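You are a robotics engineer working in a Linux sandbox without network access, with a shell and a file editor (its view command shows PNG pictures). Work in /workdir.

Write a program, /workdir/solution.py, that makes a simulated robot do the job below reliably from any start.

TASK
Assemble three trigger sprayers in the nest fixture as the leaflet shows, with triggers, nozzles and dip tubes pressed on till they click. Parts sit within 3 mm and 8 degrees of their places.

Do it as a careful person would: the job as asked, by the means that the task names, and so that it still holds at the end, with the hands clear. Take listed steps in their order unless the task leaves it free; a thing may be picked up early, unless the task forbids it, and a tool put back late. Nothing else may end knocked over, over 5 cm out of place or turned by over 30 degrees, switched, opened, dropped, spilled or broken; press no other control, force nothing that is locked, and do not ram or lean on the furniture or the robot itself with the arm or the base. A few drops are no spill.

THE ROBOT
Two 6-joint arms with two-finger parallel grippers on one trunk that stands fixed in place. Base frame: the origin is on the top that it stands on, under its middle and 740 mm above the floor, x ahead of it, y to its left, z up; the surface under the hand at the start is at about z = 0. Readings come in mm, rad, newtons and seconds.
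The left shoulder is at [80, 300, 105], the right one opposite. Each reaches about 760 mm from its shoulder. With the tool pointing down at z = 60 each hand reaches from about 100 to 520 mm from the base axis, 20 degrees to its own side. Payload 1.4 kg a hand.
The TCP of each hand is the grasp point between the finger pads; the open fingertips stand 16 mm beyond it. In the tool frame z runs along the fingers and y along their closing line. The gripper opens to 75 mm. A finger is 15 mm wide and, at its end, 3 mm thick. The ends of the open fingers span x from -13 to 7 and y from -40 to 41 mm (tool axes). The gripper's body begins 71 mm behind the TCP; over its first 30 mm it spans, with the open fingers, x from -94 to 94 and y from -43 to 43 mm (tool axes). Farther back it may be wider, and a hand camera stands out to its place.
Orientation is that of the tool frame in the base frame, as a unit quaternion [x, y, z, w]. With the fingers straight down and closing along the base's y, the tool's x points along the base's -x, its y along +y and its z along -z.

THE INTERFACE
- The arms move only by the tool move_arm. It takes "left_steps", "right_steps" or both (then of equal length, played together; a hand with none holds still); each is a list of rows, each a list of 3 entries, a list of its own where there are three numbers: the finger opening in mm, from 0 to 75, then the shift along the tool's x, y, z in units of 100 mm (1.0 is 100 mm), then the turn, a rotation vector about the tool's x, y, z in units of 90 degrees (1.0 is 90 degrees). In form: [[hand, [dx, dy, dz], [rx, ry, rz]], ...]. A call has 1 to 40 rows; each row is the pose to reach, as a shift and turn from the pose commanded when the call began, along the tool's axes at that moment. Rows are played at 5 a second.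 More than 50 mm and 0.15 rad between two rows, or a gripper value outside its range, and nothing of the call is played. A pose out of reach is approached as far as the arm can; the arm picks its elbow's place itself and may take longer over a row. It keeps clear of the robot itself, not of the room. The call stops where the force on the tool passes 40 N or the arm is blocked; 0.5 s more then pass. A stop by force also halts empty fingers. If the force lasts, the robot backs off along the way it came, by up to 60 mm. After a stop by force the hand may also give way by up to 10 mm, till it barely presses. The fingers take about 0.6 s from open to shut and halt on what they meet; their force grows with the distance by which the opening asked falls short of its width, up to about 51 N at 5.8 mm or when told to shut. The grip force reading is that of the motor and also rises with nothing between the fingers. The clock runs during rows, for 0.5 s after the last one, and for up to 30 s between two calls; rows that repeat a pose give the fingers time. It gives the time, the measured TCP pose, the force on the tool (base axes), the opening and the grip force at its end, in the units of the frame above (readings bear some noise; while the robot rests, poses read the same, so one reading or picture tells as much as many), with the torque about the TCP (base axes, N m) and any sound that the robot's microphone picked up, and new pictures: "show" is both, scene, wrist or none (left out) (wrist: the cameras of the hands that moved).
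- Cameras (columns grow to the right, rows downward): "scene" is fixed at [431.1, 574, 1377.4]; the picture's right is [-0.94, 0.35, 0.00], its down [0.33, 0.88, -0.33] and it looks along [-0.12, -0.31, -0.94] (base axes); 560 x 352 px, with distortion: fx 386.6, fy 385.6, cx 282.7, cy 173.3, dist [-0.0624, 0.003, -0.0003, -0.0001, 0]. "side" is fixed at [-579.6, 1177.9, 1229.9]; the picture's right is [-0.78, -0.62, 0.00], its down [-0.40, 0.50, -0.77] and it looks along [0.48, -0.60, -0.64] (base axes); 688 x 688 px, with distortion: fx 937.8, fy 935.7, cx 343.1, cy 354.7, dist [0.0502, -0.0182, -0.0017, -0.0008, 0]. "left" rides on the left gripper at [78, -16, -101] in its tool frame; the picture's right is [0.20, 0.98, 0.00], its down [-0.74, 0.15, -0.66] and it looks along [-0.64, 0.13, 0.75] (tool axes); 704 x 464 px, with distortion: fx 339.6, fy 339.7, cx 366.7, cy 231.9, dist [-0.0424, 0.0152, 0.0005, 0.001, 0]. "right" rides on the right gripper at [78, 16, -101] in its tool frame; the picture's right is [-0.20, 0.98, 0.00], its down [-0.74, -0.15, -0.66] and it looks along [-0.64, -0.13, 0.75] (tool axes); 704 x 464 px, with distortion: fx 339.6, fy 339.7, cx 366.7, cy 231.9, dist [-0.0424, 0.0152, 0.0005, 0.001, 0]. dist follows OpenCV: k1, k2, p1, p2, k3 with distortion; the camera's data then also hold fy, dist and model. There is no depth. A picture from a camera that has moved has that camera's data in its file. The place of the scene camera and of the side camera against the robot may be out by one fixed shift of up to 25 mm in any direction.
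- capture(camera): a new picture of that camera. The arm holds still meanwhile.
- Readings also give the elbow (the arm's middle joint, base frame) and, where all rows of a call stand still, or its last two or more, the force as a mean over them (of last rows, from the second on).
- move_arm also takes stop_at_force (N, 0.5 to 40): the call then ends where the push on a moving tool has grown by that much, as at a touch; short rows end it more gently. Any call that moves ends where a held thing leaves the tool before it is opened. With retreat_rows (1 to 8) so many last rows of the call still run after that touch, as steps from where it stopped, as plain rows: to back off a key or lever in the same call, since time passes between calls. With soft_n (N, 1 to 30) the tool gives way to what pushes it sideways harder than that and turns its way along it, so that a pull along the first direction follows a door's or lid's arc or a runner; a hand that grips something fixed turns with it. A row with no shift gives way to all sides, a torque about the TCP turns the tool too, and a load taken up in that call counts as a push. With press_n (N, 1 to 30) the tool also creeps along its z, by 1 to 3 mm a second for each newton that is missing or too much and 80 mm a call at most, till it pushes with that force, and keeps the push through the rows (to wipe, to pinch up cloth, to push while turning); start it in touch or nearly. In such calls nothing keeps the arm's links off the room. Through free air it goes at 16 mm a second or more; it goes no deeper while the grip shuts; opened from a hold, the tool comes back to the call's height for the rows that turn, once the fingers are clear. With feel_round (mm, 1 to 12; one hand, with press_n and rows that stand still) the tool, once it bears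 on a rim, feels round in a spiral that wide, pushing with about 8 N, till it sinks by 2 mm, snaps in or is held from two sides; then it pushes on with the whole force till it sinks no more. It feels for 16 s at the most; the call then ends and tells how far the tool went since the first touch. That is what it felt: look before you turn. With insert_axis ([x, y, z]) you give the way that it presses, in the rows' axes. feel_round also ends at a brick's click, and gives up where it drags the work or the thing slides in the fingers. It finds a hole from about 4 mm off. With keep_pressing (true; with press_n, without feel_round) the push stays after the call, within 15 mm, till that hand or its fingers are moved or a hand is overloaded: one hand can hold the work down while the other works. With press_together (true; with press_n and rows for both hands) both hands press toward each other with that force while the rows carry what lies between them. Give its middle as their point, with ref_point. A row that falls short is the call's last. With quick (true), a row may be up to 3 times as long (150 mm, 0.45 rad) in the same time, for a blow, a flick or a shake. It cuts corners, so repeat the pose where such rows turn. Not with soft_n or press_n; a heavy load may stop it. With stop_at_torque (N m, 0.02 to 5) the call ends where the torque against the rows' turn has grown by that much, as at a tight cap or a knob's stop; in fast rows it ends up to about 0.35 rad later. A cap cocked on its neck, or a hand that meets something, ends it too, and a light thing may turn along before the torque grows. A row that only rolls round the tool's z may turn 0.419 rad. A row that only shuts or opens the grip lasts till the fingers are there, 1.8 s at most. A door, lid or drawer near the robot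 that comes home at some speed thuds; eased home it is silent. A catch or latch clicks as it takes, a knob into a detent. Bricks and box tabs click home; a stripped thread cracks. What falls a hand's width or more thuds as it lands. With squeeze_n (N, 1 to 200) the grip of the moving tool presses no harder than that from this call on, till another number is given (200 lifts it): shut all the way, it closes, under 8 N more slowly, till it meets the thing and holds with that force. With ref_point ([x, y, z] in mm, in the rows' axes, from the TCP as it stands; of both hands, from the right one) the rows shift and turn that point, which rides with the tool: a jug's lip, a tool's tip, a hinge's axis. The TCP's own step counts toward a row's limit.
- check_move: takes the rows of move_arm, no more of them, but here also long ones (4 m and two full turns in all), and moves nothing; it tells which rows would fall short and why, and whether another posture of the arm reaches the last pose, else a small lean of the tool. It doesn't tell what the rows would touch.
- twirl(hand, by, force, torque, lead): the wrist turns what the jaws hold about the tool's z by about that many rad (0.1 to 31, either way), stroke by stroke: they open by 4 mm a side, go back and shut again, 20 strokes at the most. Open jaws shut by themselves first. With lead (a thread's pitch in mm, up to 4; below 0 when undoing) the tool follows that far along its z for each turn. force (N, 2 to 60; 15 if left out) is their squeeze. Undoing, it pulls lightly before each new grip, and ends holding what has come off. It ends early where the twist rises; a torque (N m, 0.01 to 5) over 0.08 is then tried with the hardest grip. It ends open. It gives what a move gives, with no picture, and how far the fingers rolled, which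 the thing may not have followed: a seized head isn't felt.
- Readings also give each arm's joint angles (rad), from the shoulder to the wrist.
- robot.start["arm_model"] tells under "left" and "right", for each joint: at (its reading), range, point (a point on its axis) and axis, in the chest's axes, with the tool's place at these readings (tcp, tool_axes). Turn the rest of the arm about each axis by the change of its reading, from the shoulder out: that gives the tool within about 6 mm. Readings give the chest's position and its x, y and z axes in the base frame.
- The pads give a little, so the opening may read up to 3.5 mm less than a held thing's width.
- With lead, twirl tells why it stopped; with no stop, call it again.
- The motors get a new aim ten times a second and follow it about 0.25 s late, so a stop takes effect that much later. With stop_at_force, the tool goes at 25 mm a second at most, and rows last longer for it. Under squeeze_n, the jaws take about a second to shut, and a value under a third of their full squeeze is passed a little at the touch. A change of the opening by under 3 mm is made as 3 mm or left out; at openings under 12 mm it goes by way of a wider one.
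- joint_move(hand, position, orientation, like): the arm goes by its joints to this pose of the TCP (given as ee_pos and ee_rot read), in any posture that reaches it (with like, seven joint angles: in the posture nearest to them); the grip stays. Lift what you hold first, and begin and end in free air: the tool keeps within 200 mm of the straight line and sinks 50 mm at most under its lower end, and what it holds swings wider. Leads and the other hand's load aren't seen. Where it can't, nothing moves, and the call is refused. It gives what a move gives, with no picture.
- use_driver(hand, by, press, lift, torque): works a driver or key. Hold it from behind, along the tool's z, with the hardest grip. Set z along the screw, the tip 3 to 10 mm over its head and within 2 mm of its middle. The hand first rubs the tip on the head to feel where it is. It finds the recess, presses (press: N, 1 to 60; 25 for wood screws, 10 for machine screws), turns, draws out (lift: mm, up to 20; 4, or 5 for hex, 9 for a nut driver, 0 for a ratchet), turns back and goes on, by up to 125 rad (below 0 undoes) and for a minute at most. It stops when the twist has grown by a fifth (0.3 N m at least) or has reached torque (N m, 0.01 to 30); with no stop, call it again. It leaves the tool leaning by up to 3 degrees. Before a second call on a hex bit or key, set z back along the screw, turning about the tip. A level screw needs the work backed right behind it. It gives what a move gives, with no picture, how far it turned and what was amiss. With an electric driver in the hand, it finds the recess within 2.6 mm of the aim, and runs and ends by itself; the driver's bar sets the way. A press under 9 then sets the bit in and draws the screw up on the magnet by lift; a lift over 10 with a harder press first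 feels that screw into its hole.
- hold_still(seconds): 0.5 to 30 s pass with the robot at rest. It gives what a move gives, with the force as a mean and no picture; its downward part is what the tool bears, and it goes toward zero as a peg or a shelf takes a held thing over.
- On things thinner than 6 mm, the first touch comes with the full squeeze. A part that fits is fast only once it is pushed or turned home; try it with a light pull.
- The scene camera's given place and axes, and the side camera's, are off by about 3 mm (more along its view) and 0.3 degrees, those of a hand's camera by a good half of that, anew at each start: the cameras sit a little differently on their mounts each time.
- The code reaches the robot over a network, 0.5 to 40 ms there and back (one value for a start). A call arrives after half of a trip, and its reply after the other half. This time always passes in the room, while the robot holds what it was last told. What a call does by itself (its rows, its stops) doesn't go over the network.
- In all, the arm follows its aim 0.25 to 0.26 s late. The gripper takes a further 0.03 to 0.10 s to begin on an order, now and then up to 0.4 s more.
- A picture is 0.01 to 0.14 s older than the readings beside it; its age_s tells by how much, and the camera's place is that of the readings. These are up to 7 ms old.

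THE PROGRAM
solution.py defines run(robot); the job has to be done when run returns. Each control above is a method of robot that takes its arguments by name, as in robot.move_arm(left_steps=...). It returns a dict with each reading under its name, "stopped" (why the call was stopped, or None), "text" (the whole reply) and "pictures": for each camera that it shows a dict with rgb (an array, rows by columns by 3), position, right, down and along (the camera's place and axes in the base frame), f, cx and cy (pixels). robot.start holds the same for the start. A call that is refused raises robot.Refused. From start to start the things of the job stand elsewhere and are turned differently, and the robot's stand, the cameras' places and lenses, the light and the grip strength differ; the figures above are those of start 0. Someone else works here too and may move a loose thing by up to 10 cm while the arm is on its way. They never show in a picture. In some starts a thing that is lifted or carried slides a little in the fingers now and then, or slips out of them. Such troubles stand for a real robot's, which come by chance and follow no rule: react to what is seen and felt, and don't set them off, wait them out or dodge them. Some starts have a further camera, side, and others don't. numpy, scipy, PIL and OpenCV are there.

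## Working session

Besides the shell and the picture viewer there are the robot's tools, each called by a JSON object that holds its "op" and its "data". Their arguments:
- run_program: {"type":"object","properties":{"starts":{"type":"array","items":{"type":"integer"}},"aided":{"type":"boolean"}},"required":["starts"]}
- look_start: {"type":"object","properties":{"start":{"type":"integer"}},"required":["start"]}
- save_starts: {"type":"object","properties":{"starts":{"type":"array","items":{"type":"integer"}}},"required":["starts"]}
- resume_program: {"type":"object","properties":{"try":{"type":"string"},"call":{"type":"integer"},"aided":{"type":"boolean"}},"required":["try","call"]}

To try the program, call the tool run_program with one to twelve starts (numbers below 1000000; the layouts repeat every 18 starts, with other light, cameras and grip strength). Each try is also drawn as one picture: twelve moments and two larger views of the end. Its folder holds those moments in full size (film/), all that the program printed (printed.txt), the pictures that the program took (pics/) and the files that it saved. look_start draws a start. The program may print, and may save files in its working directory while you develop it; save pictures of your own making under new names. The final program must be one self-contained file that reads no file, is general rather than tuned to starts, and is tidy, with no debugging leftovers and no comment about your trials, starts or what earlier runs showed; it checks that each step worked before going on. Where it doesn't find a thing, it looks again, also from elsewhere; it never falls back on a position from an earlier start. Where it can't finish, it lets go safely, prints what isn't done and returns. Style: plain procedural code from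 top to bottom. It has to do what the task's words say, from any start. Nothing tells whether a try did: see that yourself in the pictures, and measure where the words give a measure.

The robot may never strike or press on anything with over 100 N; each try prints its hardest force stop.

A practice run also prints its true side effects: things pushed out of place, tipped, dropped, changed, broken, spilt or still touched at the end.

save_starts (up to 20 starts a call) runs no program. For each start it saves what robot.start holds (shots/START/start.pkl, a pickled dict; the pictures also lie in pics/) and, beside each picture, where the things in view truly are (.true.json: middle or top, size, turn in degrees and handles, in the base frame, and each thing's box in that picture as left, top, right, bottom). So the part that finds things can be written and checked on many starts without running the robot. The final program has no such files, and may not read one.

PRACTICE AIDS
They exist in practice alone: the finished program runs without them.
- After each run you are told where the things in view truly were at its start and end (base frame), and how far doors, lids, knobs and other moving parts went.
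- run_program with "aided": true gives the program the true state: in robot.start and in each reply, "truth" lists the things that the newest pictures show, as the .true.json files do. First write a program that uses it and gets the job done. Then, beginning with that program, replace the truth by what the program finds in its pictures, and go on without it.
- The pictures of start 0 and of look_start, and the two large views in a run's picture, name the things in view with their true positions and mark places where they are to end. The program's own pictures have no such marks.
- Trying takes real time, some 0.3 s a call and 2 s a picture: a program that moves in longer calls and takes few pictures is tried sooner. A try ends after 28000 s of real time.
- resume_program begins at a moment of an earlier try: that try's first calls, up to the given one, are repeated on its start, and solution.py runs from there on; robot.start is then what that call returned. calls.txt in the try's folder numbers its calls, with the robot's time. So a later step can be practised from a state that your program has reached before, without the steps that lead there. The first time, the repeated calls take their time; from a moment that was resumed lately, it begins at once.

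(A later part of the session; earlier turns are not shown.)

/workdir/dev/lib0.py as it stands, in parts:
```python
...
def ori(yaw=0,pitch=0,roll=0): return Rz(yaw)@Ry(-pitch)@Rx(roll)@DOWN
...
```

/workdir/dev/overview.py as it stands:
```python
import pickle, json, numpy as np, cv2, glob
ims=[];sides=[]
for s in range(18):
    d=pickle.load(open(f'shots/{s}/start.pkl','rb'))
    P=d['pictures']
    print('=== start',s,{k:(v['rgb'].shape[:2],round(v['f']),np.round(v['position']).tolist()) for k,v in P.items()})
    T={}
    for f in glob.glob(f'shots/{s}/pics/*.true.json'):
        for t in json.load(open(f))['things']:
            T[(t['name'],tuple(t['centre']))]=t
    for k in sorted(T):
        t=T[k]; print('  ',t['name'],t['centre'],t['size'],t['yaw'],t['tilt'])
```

```bash
cd /workdir; ls runs/003_start0 runs/003_start0/film; ls runs/003_start0/pics | head -20; head -40 runs/003_start0/printed.txt; head -5 runs/003_start0/calls.txt | cut -c1-600
```

```text
runs/003_start0:
calls.txt
film
film.png
log.pkl
pics
printed.txt
solution.py

runs/003_start0/film:
00_0s.png
01_7s.png
02_12s.png
03_17s.png
04_22s.png
05_29s.png
06_29s.png
07_35s.png
08_42s.png
09_47s.png
10_55s.png
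11_59s.png
000_left.json
000_left.png
000_right.json
000_right.png
000_scene.json
000_scene.png
000_side.json
000_side.png
003_left.json
003_left.png
005_left.json
005_left.png
007_left.json
007_left.png
010_left.json
010_left.png
012_left.json
012_left.png
014_left.json
014_left.png
['Refused', 'start']
left cmd [330. 280. 220.] err [ 42.2  10.2 -55.7] roterr [-0.1 -0.1 -0.5] F [-0.1, -0.2, -0.8] w 75.0 None
t: 1.0
left_ee_pos: [372.2, 290.2, 164.3]
left_ee_rot: [0.0, 1.0, -0.006, 0.004]
left_wrist_force: [-0.1, -0.2, -0.8]
left_ft_torque: [-0.02, -0.03, -0.03]
left_width: 75.0
left_finger_force: 0.0
left_joint angles: [0.023, 0.337, 0.0, 1.272, 1.524, 1.56, 0.023]
left_elbow: [167.0, 297.9, 354.0]
left hand out of reach, approached as far as the arm can: row 2 (row 2: joint 4 at its end (1 is at the shoulder); short by 9.0 mm and 0.0 rad)
right_ee_pos: [399.5, -297.3, 130.8]
right_ee_rot: [-0.004, 1.0, 0.003, 0.003]
right_wrist_force: [0.2, -0.4, -1.4]
right_ft_torque: [0.0, 0.0, -0.02]
right_width: 75.0
right_finger_force: 0.0
right_joint angles: [0.005, 0.435, 0.0, 1.269, 1.431, 1.564, -0.005]
right_elbow: [191.1, -299.1, 344.1]
left joints allow a turn about the tool's z of: [2.094, -2.094]
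chest position: [0.1, -0.0, 104.9]
chest axes: [[1.0, 0.0, 0.0], [0.0, 1.0, 0.0], [0.0, 0.0, 1.0]]
dict_keys(['stopped', 'text', 't', 'left_ee_pos', 'left_ee_rot', 'left_wrist_force', 'left_ft_torque', 'left_width', 'left_finger_force', 'left_joint angles', 'left_elbow', 'left hand out of reach, approached as far as the arm can', 'right_ee_pos', 'right_ee_rot', 'right_wrist_force', 'right_ft_torque', 'right_width', 'right_finger_force', 'right_joint angles', 'right_elbow', "left joints allow a turn about the tool's z of", 'chest position', 'chest axes', 'truth', 'pictures'])
left cmd [567.6 253.9 269.5] err [-33.3  15.1 -73.5] roterr [-0.5 11.   1.3] F [1.6, 0.4, -0.7] w 75.0 None
left cmd [557.6 123.9 269.5] err [-26.5  80.3 -69.6] roterr [-0.3  9.3  0.3] F [-0.2, 0.1, 0.0] w 75.0 None
left cmd [554.4  24.8 269.5] err [-26.3 159.4 -72.4] roterr [0.9 9.4 9.3] F [1.4, -1.3, -0.1] w 75.0 None
left cmd [489.4  24.8 139.5] err [-47.5 148.4 -63.5] roterr [ 0.8 10.   9.3] F [1.6, 0.3, -1.3] w 75.0 None
left cmd [492.6 123.9 139.5] err [-60.5 144.9 -59.7] roterr [0.1 9.5 9.9] F [2.8, 0.0, 0.1] w 75.0 None
left cmd [502.6 253.9 139.5] err [-81.3 148.5 -55.5] roterr [ 0.9  8.7 10.4] F [-2.2, -0.8, -0.1] w 75.0 None
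taken
dict_keys(['stopped', 'text', 'taken', 'truth', 'pictures', 'tag'])
left cmd [330. 200. 220.] err [-29.  131.8 -53. ] roterr [0.3 2.2 8.5] F [-0.3, -0.1, -1.6] w 75.0 None
left cmd [387.  143.5 196.8] err [-24.6 142.1 -54.9] roterr [0.6 2.5 8.5] F [-2.2, 0.7, -0.8] w 75.0 None
left cmd [416.6 149.5 122.7] err [-29.  146.8 -54. ] roterr [0.6 2.4 9.4] F [-0.1, -0.1, 0.9] w 75.0 None
left cmd [400. 400. 200.] err [-56.7 114.  -61.3] roterr [0.8 1.7 9.6] F [-3.1, -2.0, -1.2] w 75.0 None
left cmd [436.8 570.6 110.1] err [-91.4 119.2 -59. ] roterr [1.7 2.6 9.5] F [-3.7, -4.3, -0.6] w 75.0 None
left cmd [433.1 567.8 110.1] err [-89.  116.4 -62.6] roterr [0.1 2.4 8.2] F [3.2, 4.6, 0.4] w 75.0 None
left cmd [432.4 563.8 110.1] err [-88.9 116.3 -62.4] roterr [0.4 2.4 8.3] F [0.0, 0.9, -1.2] w 75.0 None
left cmd [435.2 560.1 110.1] err [-86.4 119.  -61.7] roterr [0.8 2.  8.3] F [0.9, 2.4, -0.4] w 75.0 None
1 1.0 s move_arm
2 2.7 s move_arm
3 2.7 s capture
4 3.8 s move_arm
5 3.9 s capture
```

```bash
cd /workdir && cat > dev/kin.py <<'E'
import numpy as np
from scipy.spatial.transform import Rotation as Rot
def rx(a): c,s=np.cos(a),np.sin(a); return np.array([[1,0,0],[0,c,-s],[0,s,c]])
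def ry(a): c,s=np.cos(a),np.sin(a); return np.array([[c,0,s],[0,1,0],[-s,0,c]])
def rz(a): c,s=np.cos(a),np.sin(a); return np.array([[c,-s,0],[s,c,0],[0,0,1]])
SIDE={'left':1.,'right':-1.}
UP,FORE,BEND,WR=264.,252.24,0.24017,73.9
TOOL=np.array([44.,0,166.4])
LO=np.array([-2.583,-1.536,0.035,-1.536,0.035,-2.059]);HI=np.array([3.019,2.059,3.054,1.536,3.107,2.059])
def fk(h,q):
    s=SIDE[h]; A=rz(-s*q[0]); a=q[1]; b=a+q[2]-BEND; c=a+q[2]+q[3]
    w=np.array([20+UP*np.sin(a)+FORE*np.sin(b)+WR*np.sin(c),0,104.9+UP*np.cos(a)+FORE*np.cos(b)+WR*np.cos(c)])
    R=A@ry(c)@rx(-s*(q[4]-np.pi/2))@rz(-s*q[5])
    return np.array([60,300*s,0])+A@w+R@TOOL,R
def ik(h,p,R):
    s=SIDE[h]; w=np.asarray(p)-R@TOOL-np.array([60,300*s,104.9])
    az=np.arctan2(w[1],w[0]); M=rz(-az)@R
    c=np.arctan2(M[0,2],M[2,2])%(2*np.pi); t=-np.arcsin(np.clip(M[1,2],-1,1)); ro=np.arctan2(M[1,0],M[1,1])
    x=np.hypot(w[0],w[1])-20-WR*np.sin(c); z=w[2]-WR*np.cos(c)
    k=(x*x+z*z-UP**2-FORE**2)/(2*UP*FORE)
    if abs(k)>1: return None
    e=np.arccos(k); a=np.arctan2(x,z)-np.arctan2(FORE*np.sin(e),UP+FORE*np.cos(e))
    return np.array([-s*az,a,e+BEND,c-a-e-BEND,np.pi/2-s*t,-s*ro])
def margin(h,p,R):
    q=ik(h,p,R)
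    return -1 if q is None else min((q-LO).min(),(HI-q).min())
E
cat > dev/t.py <<'E'
import sys; sys.path.insert(0,'dev')
from kin import *; from lib0 import ori
import pickle
for s in (0,1,8):
  d=pickle.load(open(f'shots/{s}/start.pkl','rb'))
  for h in SIDE:
    m=d['arm_model'][h]; q=np.delete(m['at'],2); p,R=fk(h,q)
    print((p-np.array(m['tcp'])-[0,0,104.9]).round(2),np.abs(R-np.array(m['tool_axes']).T).max().round(4),(ik(h,p,R)-q).round(4),(p-d[h+'_ee_pos']).round(2))
for pitch in (-20,-10,0,10,20,30,45,60,90):
    print('pitch',pitch,[ (r,max([z for z in range(0,600,5) if margin('left',[60+r,300,z],ori(0,pitch))>0.02],default=-1)) for r in range(50,701,50)])
E
python3 dev/t.py
```

```text
[-0.02 -0.   -0.03] 0.0001 [ 0.  0.  0. -0.  0.  0.] [ 0.08  0.1  -0.13]
[-0.05  0.03 -0.04] 0.0001 [-0.  0.  0. -0.  0. -0.] [ 0.05 -0.17 -0.24]
[-0.03  0.01 -0.07] 0.0001 [ 0. -0.  0.  0.  0.  0.] [-0.03  0.01 -0.27]
[-0.03 -0.03 -0.08] 0.0001 [0. 0. 0. 0. 0. 0.] [-0.13 -0.03 -0.28]
[0.02 0.   0.02] 0.0001 [0. 0. 0. 0. 0. 0.] [ 0.12 -0.2  -0.18]
[ 0.04 -0.02 -0.02] 0.0002 [-0.  0.  0.  0.  0. -0.] [ 0.04 -0.02 -0.12]
pitch -20 [(50, 95), (100, 110), (150, 115), (200, 110), (250, 95), (300, 65), (350, 15), (400, -1), (450, -1), (500, -1), (550, -1), (600, -1), (650, -1), (700, -1)]
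pitch -10 [(50, 100), (100, 125), (150, 135), (200, 140), (250, 135), (300, 115), (350, 85), (400, 30), (450, -1), (500, -1), (550, -1), (600, -1), (650, -1), (700, -1)]
pitch 0 [(50, 105), (100, 140), (150, 160), (200, 170), (250, 170), (300, 160), (350, 140), (400, 105), (450, 45), (500, -1), (550, -1), (600, -1), (650, -1), (700, -1)]
pitch 10 [(50, 115), (100, 160), (150, 190), (200, 205), (250, 210), (300, 205), (350, 195), (400, 165), (450, 125), (500, 45), (550, -1), (600, -1), (650, -1), (700, -1)]
pitch 20 [(50, 125), (100, 185), (150, 220), (200, 240), (250, 255), (300, 255), (350, 245), (400, 225), (450, 190), (500, 135), (550, 25), (600, -1), (650, -1), (700, -1)]
pitch 30 [(50, 140), (100, 215), (150, 260), (200, 285), (250, 295), (300, 300), (350, 295), (400, 280), (450, 250), (500, 200), (550, 130), (600, 10), (650, -1), (700, -1)]
pitch 45 [(50, -1), (100, 280), (150, 325), (200, 355), (250, 370), (300, 375), (350, 370), (400, 355), (450, 330), (500, 290), (550, 240), (600, 170), (650, 60), (700, -1)]
pitch 60 [(50, -1), (100, -1), (150, 405), (200, 430), (250, 445), (300, 445), (350, 440), (400, 425), (450, 400), (500, 370), (550, 330), (600, 280), (650, 210), (700, 95)]
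pitch 90 [(50, -1), (100, -1), (150, -1), (200, 570), (250, 575), (300, 575), (350, 565), (400, 555), (450, 540), (500, 515), (550, 485), (600, 445), (650, 395), (700, 330)]
```

```bash
cd /workdir && cat > dev/lib1.py <<'E'
import cv2, pickle
DOWN=np.array([[-1.,0,0],[0,1,0],[0,0,-1]])
rad=np.radians
def ori(yaw=0,pitch=0,roll=0): return rz(rad(yaw))@ry(-rad(pitch))@rx(rad(roll))@DOWN
S={}
LOG=[]
def init(robot):
    S['r']=robot; S['last']=robot.start
    for h in('left','right'):
        S[h]=dict(p=np.array(robot.start[h+'_ee_pos'],float),R=Rot.from_quat(robot.start[h+'_ee_rot']).as_matrix(),w=75.)
def meas(h,r): return np.array(r[h+'_ee_pos'],float),Rot.from_quat(r[h+'_ee_rot']).as_matrix()
def move(h,p=None,R=None,w=None,step=35,hold=1,**kw):
    a=S[h]; p=a['p'] if p is None else np.array(p,float); R=a['R'] if R is None else R; w=a['w'] if w is None else w
    if margin(h,p,R)<0.02:
        print('UNREACHABLE',h,p,ik(h,p,R)); return None
    q0=ik(h,a['p'],a['R']);q1=ik(h,p,R)
    n=int(max(1,np.ceil(np.linalg.norm(p-a['p'])/step),np.ceil(np.abs(q1-q0).max()/0.10)))
    poses=[fk(h,q0+(q1-q0)*min(1,i/n)) for i in range(1,n+1+hold)]
    while poses:
        ch,poses=poses[:40],poses[40:]
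        rows=[[float(w),(a['R'].T@(pp-a['p'])/100).tolist(),(Rot.from_matrix(a['R'].T@RR).as_rotvec()/(np.pi/2)).tolist()] for pp,RR in ch]
        r=S['r'].move_arm(**{h+'_steps':rows},**kw)
        a.update(p=ch[-1][0],R=ch[-1][1],w=w)
    mp,mR=meas(h,r); S['last']=r
    print(h,'cmd',p.round(1),'err',(mp-p).round(1),'roterr',np.degrees(Rot.from_matrix(mR@R.T).as_rotvec()).round(1),'F',r[h+'_wrist_force'],'w',r[h+'_width'],r['stopped'],[k+str(v) for k,v in r.items() if 'reach' in k or 'sound' in k])
    return r
def snap(c,tag=''):
    r=S['r'].capture(camera=c); r['tag']=tag; r['state']={k:v for k,v in S['last'].items() if k not in('pictures','text','truth')}; LOG.append(r); print('snap',len(LOG)-1,tag); return r
def save(): pickle.dump(LOG,open('log.pkl','wb'))
CAM={'left':np.array([78,-16,-101.]),'right':np.array([78,16,-101.])}
def view(h,target,dist,yaw,pitch,tag='',roll=0):
    R=ori(yaw,pitch,roll)
    v=np.array([-0.37,0.075 if h=='left' else -0.075,0.926])
    p=np.array(target)-R@(CAM[h]+v*dist)
    if move(h,p,R,hold=2) is not None: return snap(h,tag)
E
cat dev/kin.py dev/lib1.py > solution.py; cat >> solution.py <<'E'
def run(robot):
    init(robot)
    r=move('left',[330,280,200],ori(0,20))
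    for (y,z,x) in [(250,170,610),(130,170,605),(10,170,600),(10,60,545),(130,60,550),(250,60,560)]:
        r=view('left',[x,y,z],190,-15 if y<100 else -4,50 if z>100 else 40,'leaf')
    move('left',[330,200,200],ori(0,20))
    view('left',[420,150,20],280,-15,10,'fix')
    view('left',[420,150,20],190,0,0,'fix')
    view('left',[420,150,20],200,-90,20,'fix')
    view('left',[420,150,20],260,0,45,'fix')
    move('left',[400,400,160],ori(0,15))
    for yaw in(-50,-12,30,78,120):
        view('left',[438,565,35],190,yaw,20,'body')
    move('left',[330,400,160],ori(0,15))
    view('left',[285,336,20],190,0,0,'tube')
    view('left',[285,336,20],190,80,10,'tube')
    move('left',[330,400,160],ori(0,15))
    move('right',[330,-200,160],ori(0,15))
    for yaw in(-40,0,52,100):
        view('right',[309,-120,15],160,yaw,15,'trig')
    view('right',[313,-41,8],150,40,15,'noz')
    view('right',[197,-158,10],150,40,15,'pist')
    move('right',[330,-200,160],ori(0,15))
    save()
E
```

```text
(no output)
```

{"op": "run_program", "data": {"starts": [0], "aided": true}}

```text
start 0: the program ran to its end; ended at 71 s after 49 calls; force stops 0; side effects: none; picture: runs/004_start0/film.png
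truly, at the start (base frame, mm): sprayer body middle [438.0, 565.0, 35.0], turned 78.0 degrees; pump piston middle [153.0, 13.0, 10.0], turned 55.0 degrees; sprayer body middle [196.0, 475.0, 32.0], turned -29.0 degrees; pump piston middle [197.0, -158.0, 10.0], turned 154.0 degrees; sprayer body middle [521.0, 382.0, 35.0], turned -60.0 degrees; pump piston middle [208.0, -277.0, 10.0], turned 22.0 degrees; blue trigger middle [309.0, -120.0, 15.0], turned -128.0 degrees; blue nozzle middle [313.0, -41.0, 8.0], turned -167.0 degrees; dip tube middle [285.0, 384.0, 20.0], turned -90.0 degrees; blue trigger middle [167.0, -233.0, 7.0], turned 168.0 degrees; blue nozzle middle [271.0, 90.0, 8.0], turned 3.0 degrees; dip tube middle [285.0, 336.0, 20.0], turned -90.0 degrees; blue trigger middle [144.0, -36.0, 7.0], turned -158.0 degrees; blue nozzle middle [335.0, 102.0, 8.0], turned 151.0 degrees; dip tube middle [285.0, 288.0, 20.0], turned -90.0 degrees; leaflet middle [611.0, 116.0, 133.0], turned -94.0 degrees
truly, at the end (base frame, mm): sprayer body middle [438.0, 565.0, 35.0], turned 78.0 degrees; pump piston middle [153.0, 13.0, 10.0], turned 55.0 degrees; sprayer body middle [196.0, 475.0, 32.0], turned -29.0 degrees; pump piston middle [197.0, -158.0, 10.0], turned 154.0 degrees; sprayer body middle [521.0, 382.0, 35.0], turned -60.0 degrees; pump piston middle [208.0, -277.0, 10.0], turned 22.0 degrees; blue trigger middle [309.0, -120.0, 15.0], turned -128.0 degrees; blue nozzle middle [313.0, -41.0, 8.0], turned -167.0 degrees; dip tube middle [285.0, 384.0, 20.0], turned -90.0 degrees; blue trigger middle [167.0, -233.0, 7.0], turned 168.0 degrees; blue nozzle middle [271.0, 90.0, 8.0], turned 3.0 degrees; dip tube middle [285.0, 336.0, 20.0], turned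 -90.0 degrees; blue trigger middle [144.0, -36.0, 7.0], turned -158.0 degrees; blue nozzle middle [335.0, 102.0, 8.0], turned 151.0 degrees; dip tube middle [285.0, 288.0, 20.0], turned -90.0 degrees; leaflet middle [611.0, 116.0, 133.0], turned -94.0 degrees

left cmd [427.7 151.8  94.9] err [1.7 1.6 1.2] roterr [ 0.3 -0.7 -0.6] F [-2.7, 0.6, -0.5] w 75.0 None []
snap 7 fix
left cmd [421.  175.  100.5] err [-1.1  1.4 -1.2] roterr [0.8 0.6 0.7] F [2.0, -0.2, 0.9] w 75.0 None []
snap 8 fix
left cmd [308.3 146.5 106. ] err [-1.8  0.  -1.4] roterr [ 0.3  1.  -0.6] F [1.6, -0.2, 0.8] w 75.0 None []
snap 9 fix
left cmd [400. 400. 160.] err [1.7 3.3 0.1] roterr [ 0.8 -0.4  0.8] F [-2.5, -0.5, -1.6] w 75.0 None []
UNREACHABLE left [427.51627063 580.21653884 108.05412011] [-0.68511205  0.86769691  0.62985163  1.63930552  1.22176132 -1.55694121]
left cmd [420.4 570.5 108.1] err [-3.5 -0.2  0.8] roterr [-0.   0.6  0.7] F [-3.3, -2.4, -1.0] w 75.0 None []
snap 10 body
left cmd [421.2 557.3 108.1] err [-1.1 -0.5 -1.9] roterr [-0.7  0.3 -0.8] F [2.3, 1.7, 0.4] w 75.0 None []
snap 11 body
left cmd [432.5 547.4 108.1] err [ 1.2 -0.5  0.9] roterr [-0.  -0.4 -0.6] F [-2.7, -1.2, -1.6] w 75.0 None []
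snap 12 body
UNREACHABLE left [445.68213372 548.19415408 108.05412011] [-0.53786454  0.835905    0.68785467  1.61264089  1.91982514  1.55561515]
left cmd [330. 400. 160.] err [ 0.8  1.7 -0.4] roterr [ 0.4 -0.1  1. ] F [1.8, 1.2, 1.8] w 75.0 None []
left cmd [292.7 337.8  94.9] err [-1.6 -1.4  1.5] roterr [-0.6 -0.1 -0.5] F [1.0, 0.6, 1.6] w 75.0 None []
snap 13 tube
left cmd [282.3 331.   95.1] err [-0.7 -2.1 -0.2] roterr [-0.4  0.3 -0.8] F [-0.4, -0.5, -0.6] w 75.0 None []
snap 14 tube
left cmd [330. 400. 160.] err [0.3 1.4 0.4] roterr [0.3 0.1 0.9] F [-2.5, -0.9, -1.7] w 75.0 None []
right cmd [ 330. -200.  160.] err [-1.9 -0.2 -1.4] roterr [-0.   0.7  0.9] F [0.7, 0.4, 0.9] w 75.0 None []
right cmd [ 311.  -126.9   65.4] err [-1.7 -0.2  0.3] roterr [0.2 0.2 0.6] F [-1.6, -1.5, -0.4] w 75.0 None []
snap 15 trig
right cmd [ 315.  -124.    65.4] err [-0.7 -1.5 -0.3] roterr [-0.3  0.2 -0.5] F [0.8, 1.0, -0.1] w 75.0 None []
snap 16 trig
right cmd [ 315.8 -117.8   65.4] err [-1.4 -2.9  0.2] roterr [-0.5  0.2 -0.8] F [-1.3, -1.4, -0.8] w 75.0 None []
snap 17 trig
right cmd [ 311.9 -113.4   65.4] err [ 1.  -1.6  0.4] roterr [-0.3 -0.4 -0.7] F [-1.3, -0.5, -1.5] w 75.0 None []
snap 18 trig
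right cmd [325.2 -37.   50.4] err [-2.2 -1.9  0.6] roterr [0.1 0.6 0.7] F [-1.5, -1.7, 0.7] w 75.0 None []
snap 19 noz
right cmd [ 209.2 -154.    52.4] err [-1.  -0.1 -0.6] roterr [ 0.2  0.3 -0.1] F [0.5, 1.7, 0.7] w 75.0 None []
snap 20 pist
right cmd [ 330. -200.  160.] err [ 1.3  0.9 -0.4] roterr [ 0.3 -0.4  0.7] F [-1.0, -0.5, -1.3] w 75.0 None []
```

```bash
cd /workdir; cat > dev/vw.py <<'E'
import sys,pickle,numpy as np,cv2
def load(run): return pickle.load(open(f'runs/{run}/log.pkl','rb'))
def pic(r): return list(r['pictures'].values())[0]
def mont(ims,cols,out,labels=None):
    h=max(i.shape[0] for i in ims);w=max(i.shape[1] for i in ims)
    rows=-(-len(ims)//cols);M=np.zeros((rows*h,cols*w,3),np.uint8)
    for k,i in enumerate(ims):
        y,x=k//cols*h,k%cols*w
        M[y:y+i.shape[0],x:x+i.shape[1]]=i
        if labels: cv2.putText(M,str(labels[k]),(x+4,y+16),0,0.55,(255,255,0),1)
    cv2.imwrite(out,M[:,:,::-1])
if __name__=='__main__':
    L=load(sys.argv[1]); idx=eval(sys.argv[2])
    mont([np.ascontiguousarray(pic(L[i])['rgb'][::-1,::-1]) for i in idx],int(sys.argv[3]),sys.argv[4] if len(sys.argv)>4 else 'view/a.png',list(idx))
E
python3 dev/vw.py 004_start0 "range(6)" 2
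```

```text
(no output)
```

View /workdir/view/a.png

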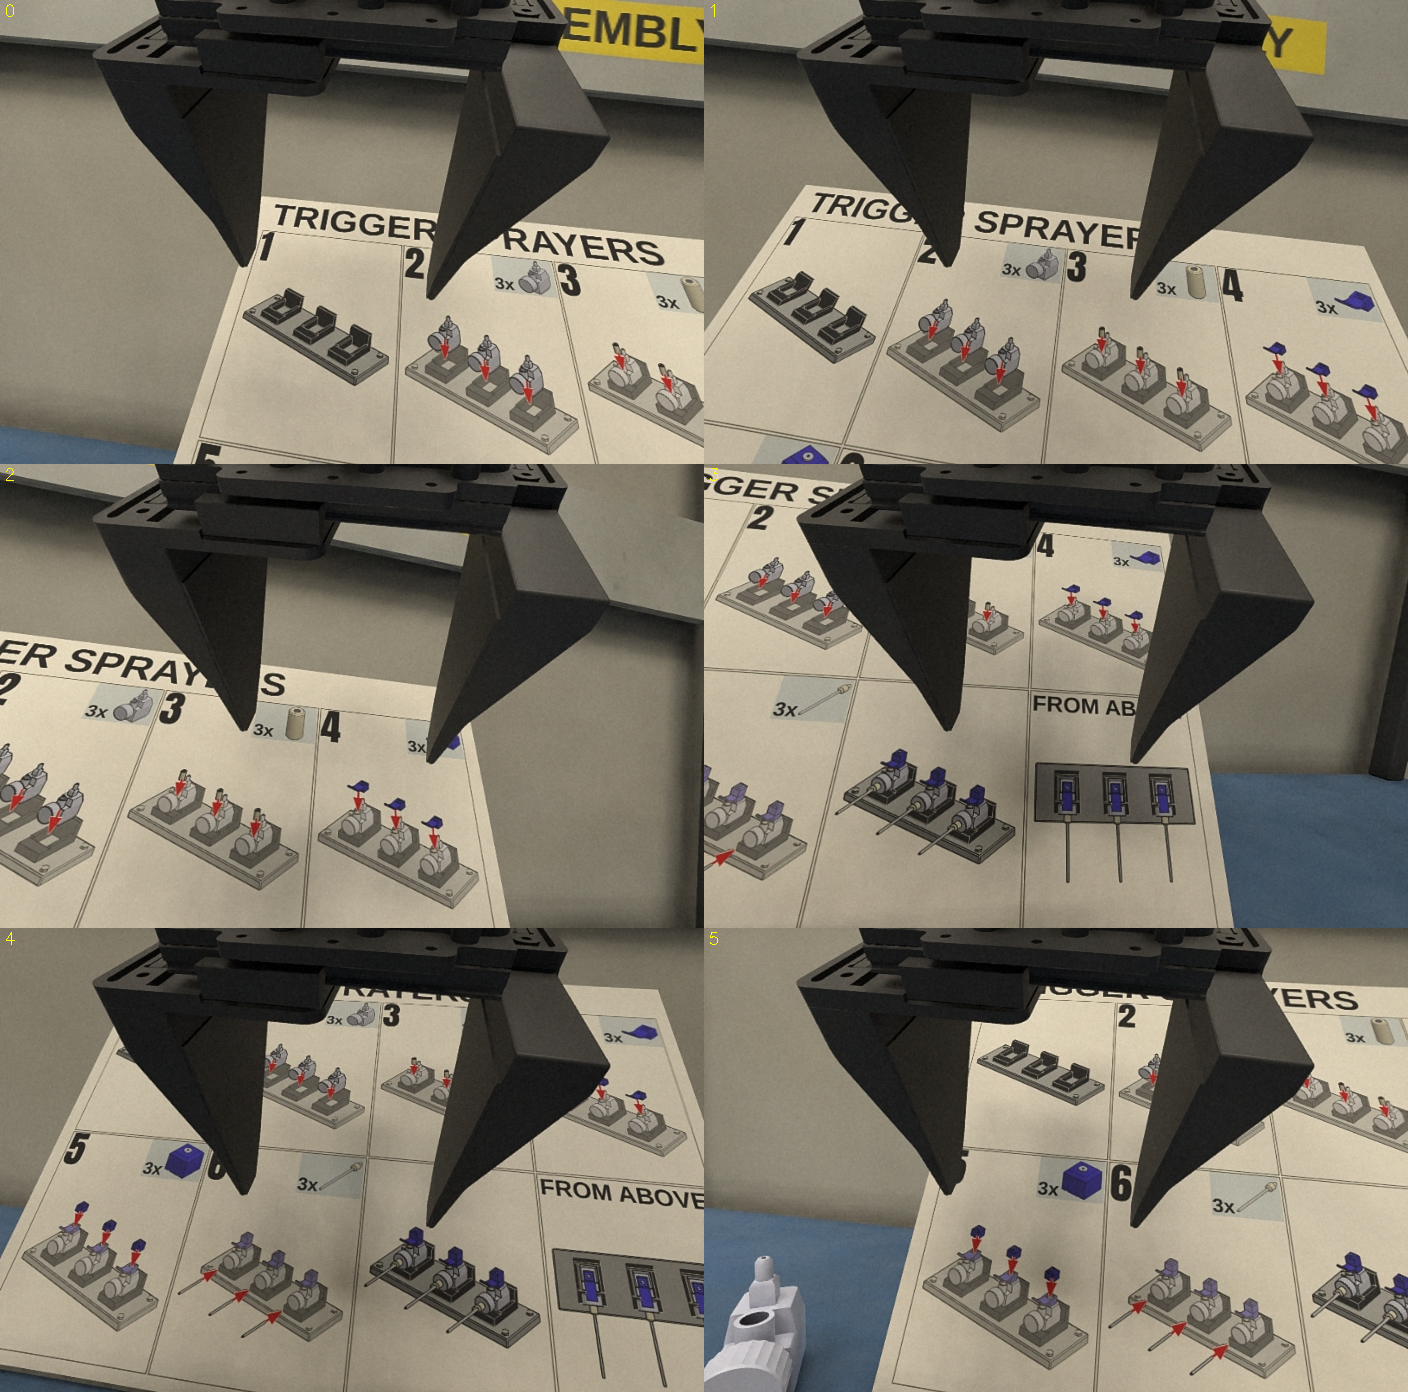

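```bash
cd /workdir && python3 dev/vw.py 004_start0 "[6,7,8,9,13,14]" 2; python3 - <<'E'
import sys; sys.path.insert(0,'dev')
from vw import *
L=load('004_start0')
ims=[];lab=[]
for i in [10,11,12,15,16,17,18,19,20]:
    im=pic(L[i])['rgb']
    nm={'body':'sprayer body','trig':'blue trigger','noz':'blue nozzle','pist':'pump piston'}[L[i]['tag']]
    T=L[i]['truth']
    if i==10: print(T)
    ts=[t for t in T if t['name']==nm and 'box' in t] if isinstance(T,list) else []
    c=(366,110)
    r=100 if i<13 else 75
    cr=cv2.getRectSubPix(im,(2*r,2*r),c)
    ims.append(cv2.resize(cr[::-1,::-1],(500,500),interpolation=cv2.INTER_CUBIC));lab.append(i)
mont(ims,3,'view/b.png',lab)
E
```

```text
[{'name': 'sprayer body', 'centre': [438.0, 565.0, 35.0], 'size': [31.0, 63.0, 70.0], 'yaw': 78.0, 'tilt': 0, 'foot_top_z': [0.0, 70.0]}, {'name': 'pump piston', 'centre': [153.0, 13.0, 10.0], 'size': [10.0, 10.0, 20.0], 'yaw': 55.0, 'tilt': 0, 'foot_top_z': [0.0, 20.0]}, {'name': 'sprayer body', 'centre': [196.0, 475.0, 32.0], 'size': [31.0, 63.0, 70.0], 'yaw': -29.0, 'tilt': 27, 'foot_top_z': [-13.0, 78.0]}, {'name': 'pump piston', 'centre': [197.0, -158.0, 10.0], 'size': [10.0, 10.0, 20.0], 'yaw': 154.0, 'tilt': 0, 'foot_top_z': [0.0, 20.0]}, {'name': 'sprayer body', 'centre': [521.0, 382.0, 35.0], 'size': [31.0, 63.0, 70.0], 'yaw': -60.0, 'tilt': 0, 'foot_top_z': [0.0, 70.0]}, {'name': 'pump piston', 'centre': [208.0, -277.0, 10.0], 'size': [10.0, 10.0, 20.0], 'yaw': 22.0, 'tilt': 0, 'foot_top_z': [0.0, 20.0]}, {'name': 'blue trigger', 'centre': [309.0, -120.0, 15.0], 'size': [17.0, 46.0, 26.0], 'yaw': -128.0, 'tilt': 33, 'foot_top_z': [-8.0, 39.0]}, {'name': 'blue nozzle', 'centre': [313.0, -41.0, 8.0], 'size': [17.0, 17.0, 16.0], 'yaw': -167.0, 'tilt': 0, 'foot_top_z': [0.0, 16.0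]}, {'name': 'dip tube', 'centre': [285.0, 384.0, 20.0], 'size': [12.0, 12.0, 109.0], 'yaw': -90.0, 'tilt': 90, 'foot_top_z': [13.0, 27.0]}, {'name': 'blue trigger', 'centre': [167.0, -233.0, 7.0], 'size': [17.0, 46.0, 26.0], 'yaw': 168.0, 'tilt': 33, 'foot_top_z': [-16.0, 31.0]}, {'name': 'blue nozzle', 'centre': [271.0, 90.0, 8.0], 'size': [17.0, 17.0, 16.0], 'yaw': 3.0, 'tilt': 0, 'foot_top_z': [0.0, 16.0]}, {'name': 'dip tube', 'centre': [285.0, 336.0, 20.0], 'size': [12.0, 12.0, 109.0], 'yaw': -90.0, 'tilt': 90, 'foot_top_z': [13.0, 27.0]}, {'name': 'blue trigger', 'centre': [144.0, -36.0, 7.0], 'size': [17.0, 46.0, 26.0], 'yaw': -158.0, 'tilt': 33, 'foot_top_z': [-16.0, 31.0]}, {'name': 'blue nozzle', 'centre': [335.0, 102.0, 8.0], 'size': [17.0, 17.0, 16.0], 'yaw': 151.0, 'tilt': 0, 'foot_top_z': [0.0, 16.0]}, {'name': 'dip tube', 'centre': [285.0, 288.0, 20.0], 'size': [12.0, 12.0, 109.0], 'yaw': -90.0, 'tilt': 90, 'foot_top_z': [13.0, 27.0]}]
```

View /workdir/view/a.png

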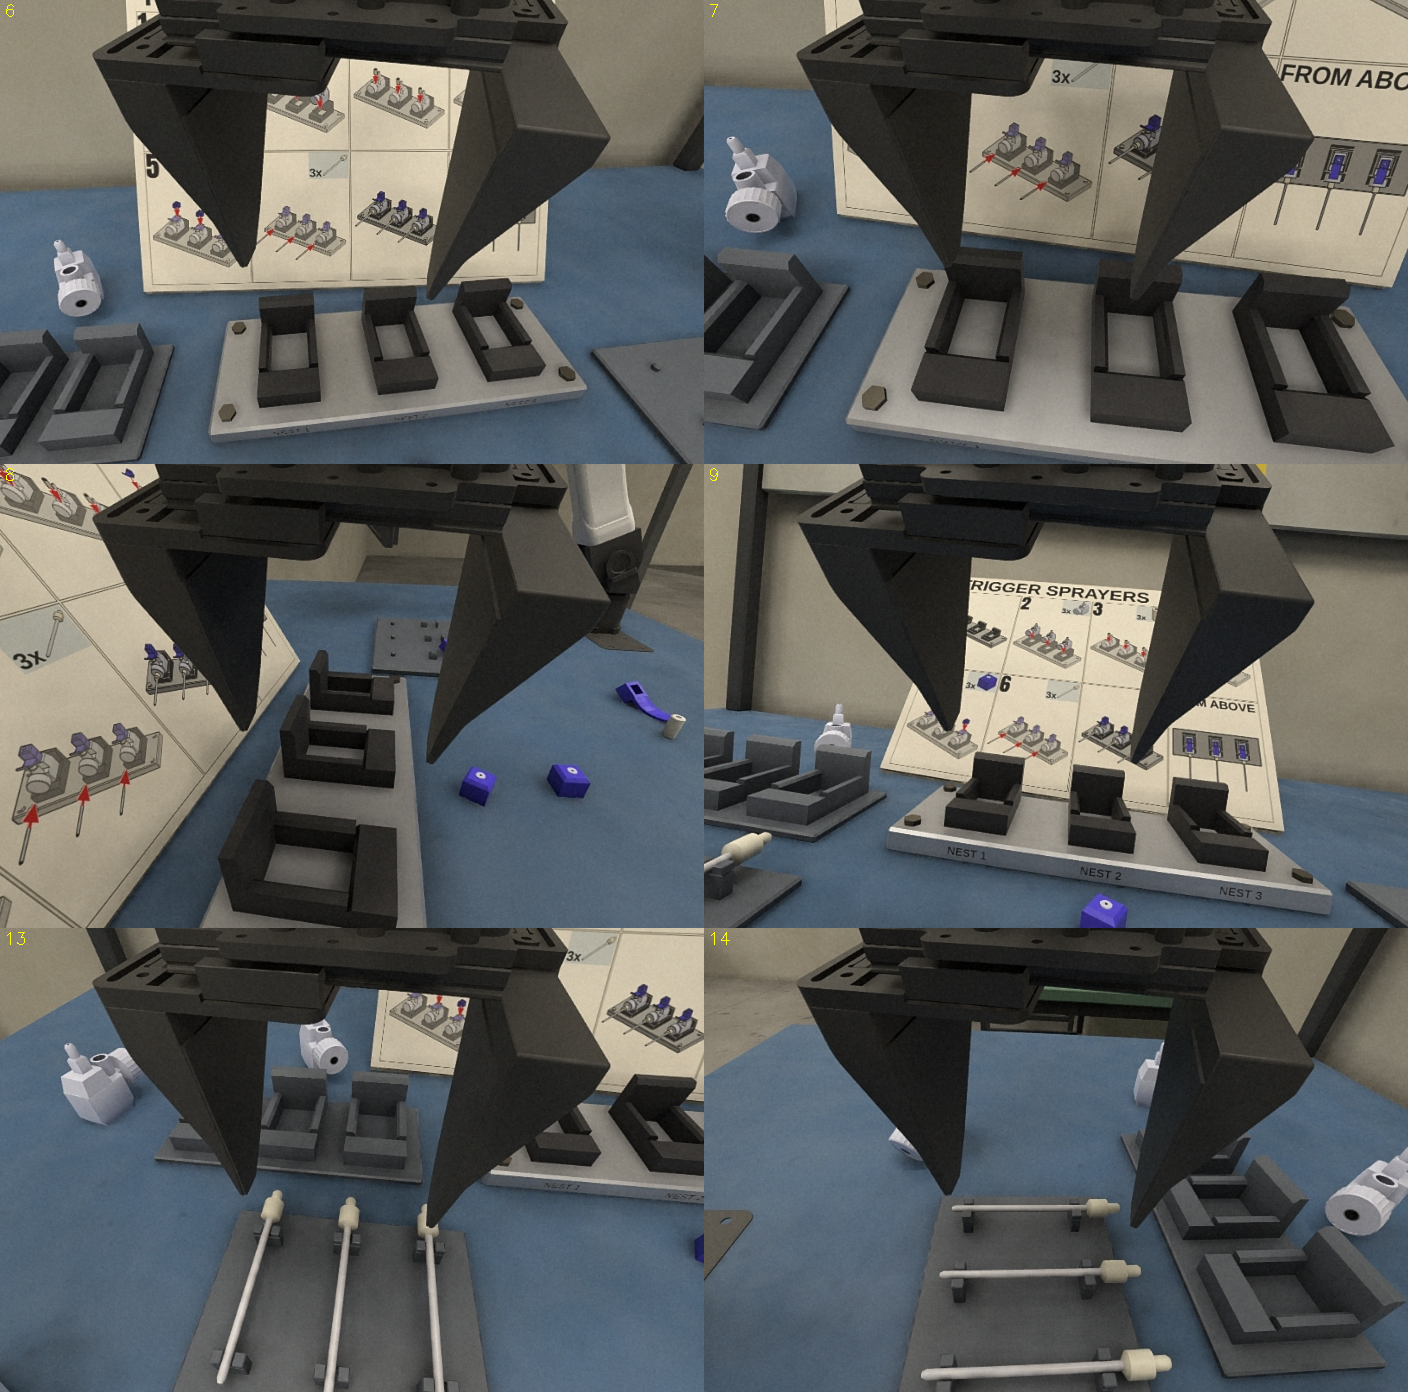

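View /workdir/view/b.png

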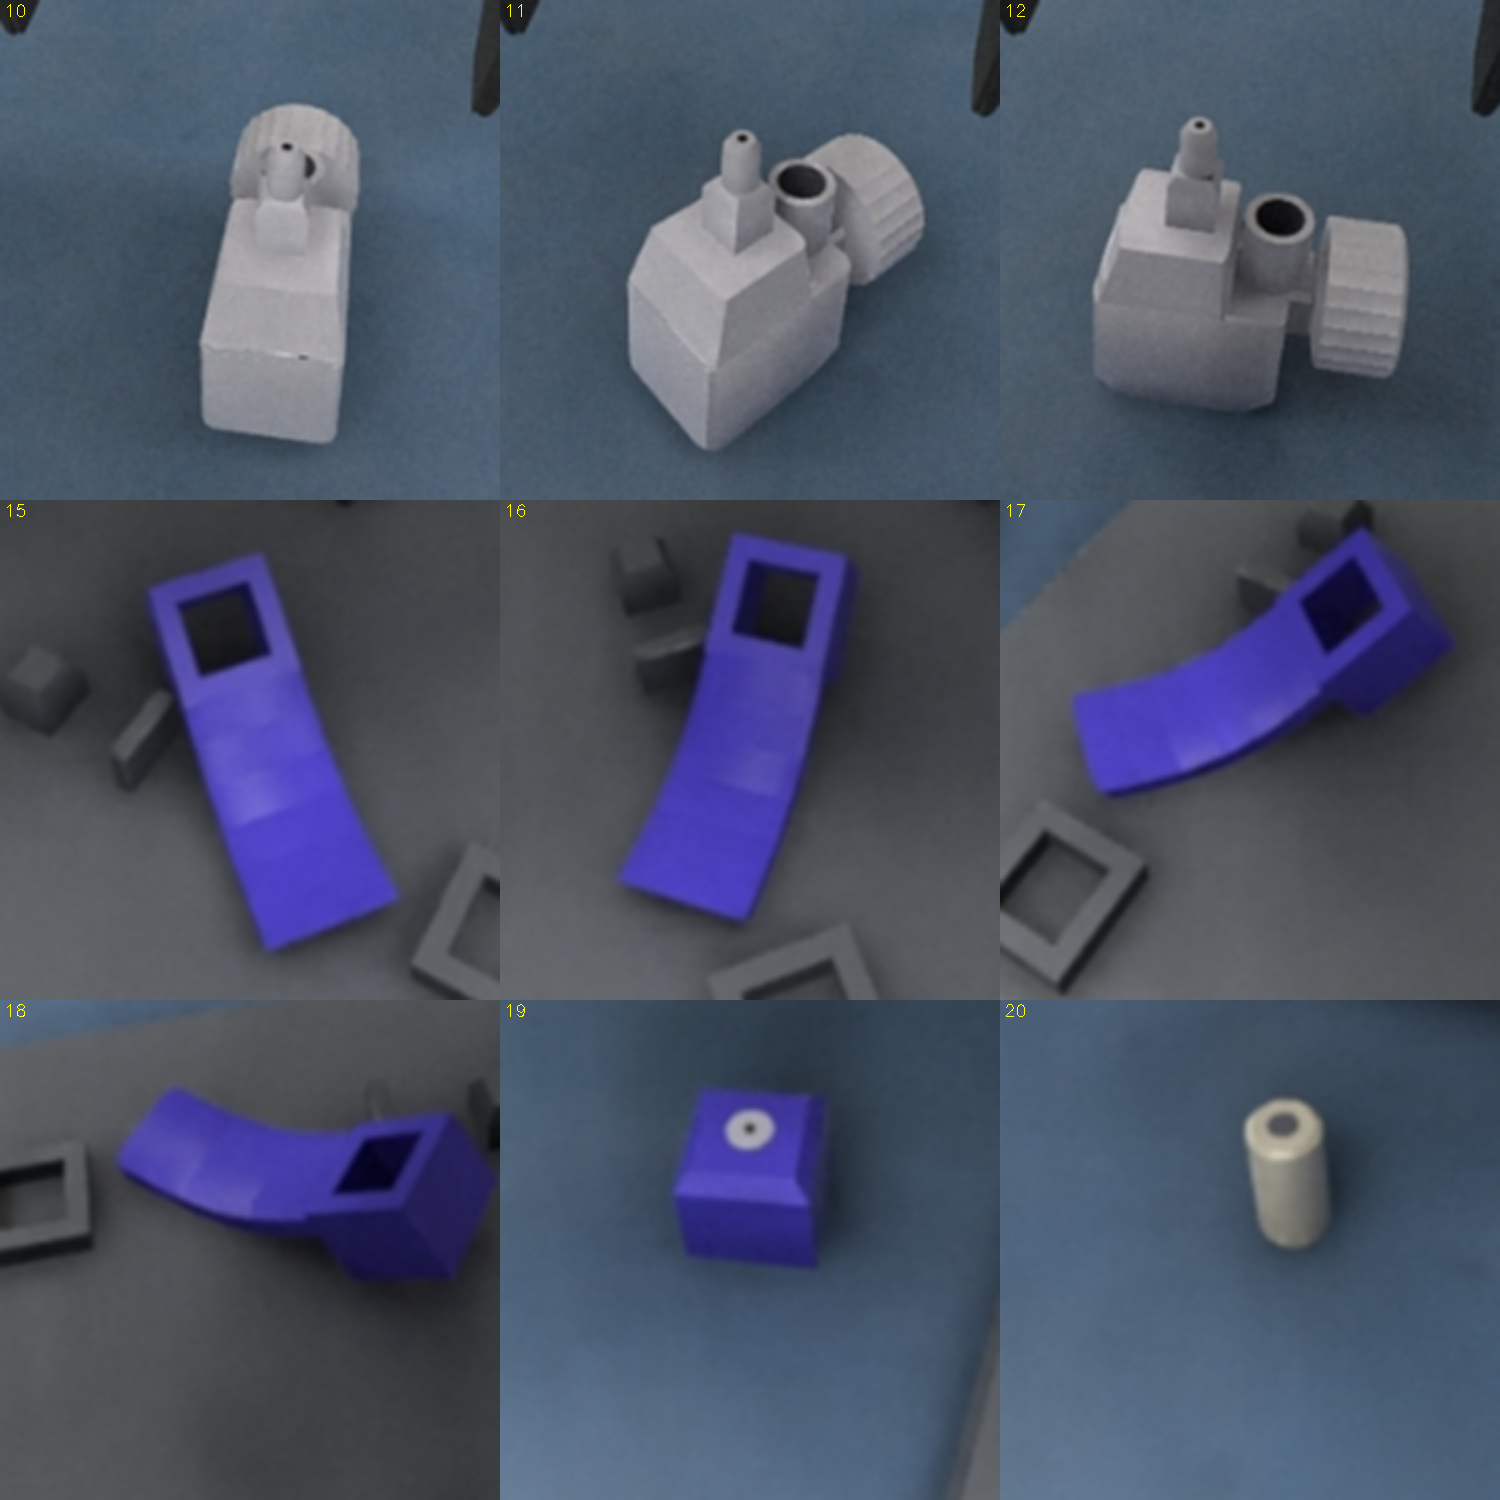

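```bash
cd /workdir
python3 - <<'E'
import sys; sys.path.insert(0,'dev')
from vw import *
L=load('004_start0'); print(pic(L[7]).keys())
E
ls runs/004_start0/pics | tail -4
cat dev/kin.py dev/lib1.py > solution.py; cat >> solution.py <<'E'
J=[]
def qmove(h,q,n=1,hold=0,tag=''):
    a=S[h]; q0=ik(h,a['p'],a['R'])
    poses=[fk(h,q0+(q-q0)*min(1,i/n)) for i in range(1,n+1+hold)]
    rows=[[a['w'],(a['R'].T@(pp-a['p'])/100).tolist(),(Rot.from_matrix(a['R'].T@RR).as_rotvec()/(np.pi/2)).tolist()] for pp,RR in poses]
    r=S['r'].move_arm(**{h+'_steps':rows}); a.update(p=poses[-1][0],R=poses[-1][1]); rec(h,r,tag)
def rec(h,r,tag):
    a=S[h]
    J.append(dict(h=h,tag=tag,t=r['t'],cmd=ik(h,a['p'],a['R']),q=ik(h,*meas(h,r)),qr=np.delete(r[h+'_joint angles'],2),F=r[h+'_wrist_force'],T=r[h+'_ft_torque'],p=r[h+'_ee_pos']))
def run(robot):
    init(robot); h='left'
    rng=np.random.default_rng(0)
    q=ik(h,[380,200,130],ori(0,15))
    qmove(h,q,8,0,'go')
    for s in (0.5,0.5,1,3,10): rec(h,robot.hold_still(seconds=s),'hold')
    for sg in(1,-1,1):
        for i in range(10):
            q=q+sg*0.004; qmove(h,q,1,0,'step')
    for s in (0.5,3): rec(h,robot.hold_still(seconds=s),'hold')
    q0=q.copy()
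    for i in range(30):
        q=q0+rng.uniform(-1,1,6)*0.05; qmove(h,q,2,0,'rand')
        if i%5==0: rec(h,robot.hold_still(seconds=1),'hold')
    pickle.dump(J,open('j.pkl','wb'))
E
```

```text
dict_keys(['position', 'right', 'down', 'along', 'f', 'cx', 'cy', 'fy', 'dist', 'model', 'age_s', 'rgb'])
056_right.json
056_right.png
059_right.json
059_right.png
```

{"op": "run_program", "data": {"starts": [0,19], "aided": true}}

```text
start 0: the program ran to its end; ended at 83 s after 74 calls; force stops 0; side effects: none; picture: runs/005_start0/film.png
truly, at the start (base frame, mm): sprayer body middle [438.0, 565.0, 35.0], turned 78.0 degrees; pump piston middle [153.0, 13.0, 10.0], turned 55.0 degrees; sprayer body middle [196.0, 475.0, 32.0], turned -29.0 degrees; pump piston middle [197.0, -158.0, 10.0], turned 154.0 degrees; sprayer body middle [521.0, 382.0, 35.0], turned -60.0 degrees; pump piston middle [208.0, -277.0, 10.0], turned 22.0 degrees; blue trigger middle [309.0, -120.0, 15.0], turned -128.0 degrees; blue nozzle middle [313.0, -41.0, 8.0], turned -167.0 degrees; dip tube middle [285.0, 384.0, 20.0], turned -90.0 degrees; blue trigger middle [167.0, -233.0, 7.0], turned 168.0 degrees; blue nozzle middle [271.0, 90.0, 8.0], turned 3.0 degrees; dip tube middle [285.0, 336.0, 20.0], turned -90.0 degrees; blue trigger middle [144.0, -36.0, 7.0], turned -158.0 degrees; blue nozzle middle [335.0, 102.0, 8.0], turned 151.0 degrees; dip tube middle [285.0, 288.0, 20.0], turned -90.0 degrees; leaflet middle [611.0, 116.0, 133.0], turned -94.0 degrees
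truly, at the end (base frame, mm): sprayer body middle [438.0, 565.0, 35.0], turned 78.0 degrees; pump piston middle [153.0, 13.0, 10.0], turned 55.0 degrees; sprayer body middle [196.0, 475.0, 32.0], turned -29.0 degrees; pump piston middle [197.0, -158.0, 10.0], turned 154.0 degrees; sprayer body middle [521.0, 382.0, 35.0], turned -60.0 degrees; pump piston middle [208.0, -277.0, 10.0], turned 22.0 degrees; blue trigger middle [309.0, -120.0, 15.0], turned -128.0 degrees; blue nozzle middle [313.0, -41.0, 8.0], turned -167.0 degrees; dip tube middle [285.0, 384.0, 20.0], turned -90.0 degrees; blue trigger middle [167.0, -233.0, 7.0], turned 168.0 degrees; dip tube middle [285.0, 336.0, 20.0], turned -90.0 degrees; blue trigger middle [144.0, -36.0, 7.0], turned -158.0 degrees; dip tube middle [285.0, 288.0, 20.0], turned -90.0 degrees; leaflet middle [611.0, 116.0, 133.0], turned -94.0 degrees

start 19: the program ran to its end; ended at 83 s after 74 calls; force stops 0; side effects: none; picture: runs/005_start19/film.png
truly, at the start (base frame, mm): sprayer body middle [273.0, 480.0, 35.0], turned -16.0 degrees; pump piston middle [235.0, -32.0, 10.0], turned -114.0 degrees; sprayer body middle [505.0, 516.0, 35.0], turned 115.0 degrees; pump piston middle [419.0, -214.0, 10.0], turned 39.0 degrees; sprayer body middle [155.0, 186.0, 35.0], turned -59.0 degrees; pump piston middle [257.0, -120.0, 18.0], turned 148.0 degrees; blue trigger middle [168.0, -134.0, 7.0], turned 100.0 degrees; blue nozzle middle [284.0, 188.0, 8.0], turned 105.0 degrees; dip tube middle [235.0, 384.0, 20.0], turned -90.0 degrees; blue trigger middle [252.0, 21.0, 7.0], turned 135.0 degrees; blue nozzle middle [127.0, -260.0, 8.0], turned 70.0 degrees; dip tube middle [235.0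, 336.0, 20.0], turned -90.0 degrees; blue trigger middle [469.0, -235.0, 7.0], turned 152.0 degrees; blue nozzle middle [143.0, 39.0, 8.0], turned -115.0 degrees; dip tube middle [235.0, 288.0, 20.0], turned -90.0 degrees; leaflet middle [564.0, 56.0, 133.0], turned -99.0 degrees
truly, at the end (base frame, mm): sprayer body middle [273.0, 480.0, 35.0], turned -16.0 degrees; pump piston middle [235.0, -32.0, 10.0], turned -114.0 degrees; sprayer body middle [505.0, 516.0, 35.0], turned 115.0 degrees; pump piston middle [419.0, -214.0, 10.0], turned 39.0 degrees; sprayer body middle [155.0, 186.0, 35.0], turned -59.0 degrees; pump piston middle [257.0, -120.0, 18.0], turned 148.0 degrees; blue trigger middle [168.0, -134.0, 7.0], turned 100.0 degrees; blue nozzle middle [284.0, 188.0, 8.0], turned 105.0 degrees; dip tube middle [235.0, 384.0, 20.0], turned -90.0 degrees; blue trigger middle [252.0, 21.0, 7.0], turned 135.0 degrees; blue nozzle middle [127.0, -260.0, 8.0], turned 70.0 degrees; dip tube middle [235.0, 336.0, 20.0], turned -90.0 degrees; blue trigger middle [469.0, -235.0, 7.0], turned 152.0 degrees; blue nozzle middle [143.0, 39.0, 8.0], turned -115.0 degrees; dip tube middle [235.0, 288.0, 20.0], turned -90.0 degrees; leaflet middle [564.0, 56.0, 133.0], turned -99.0 degrees
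```

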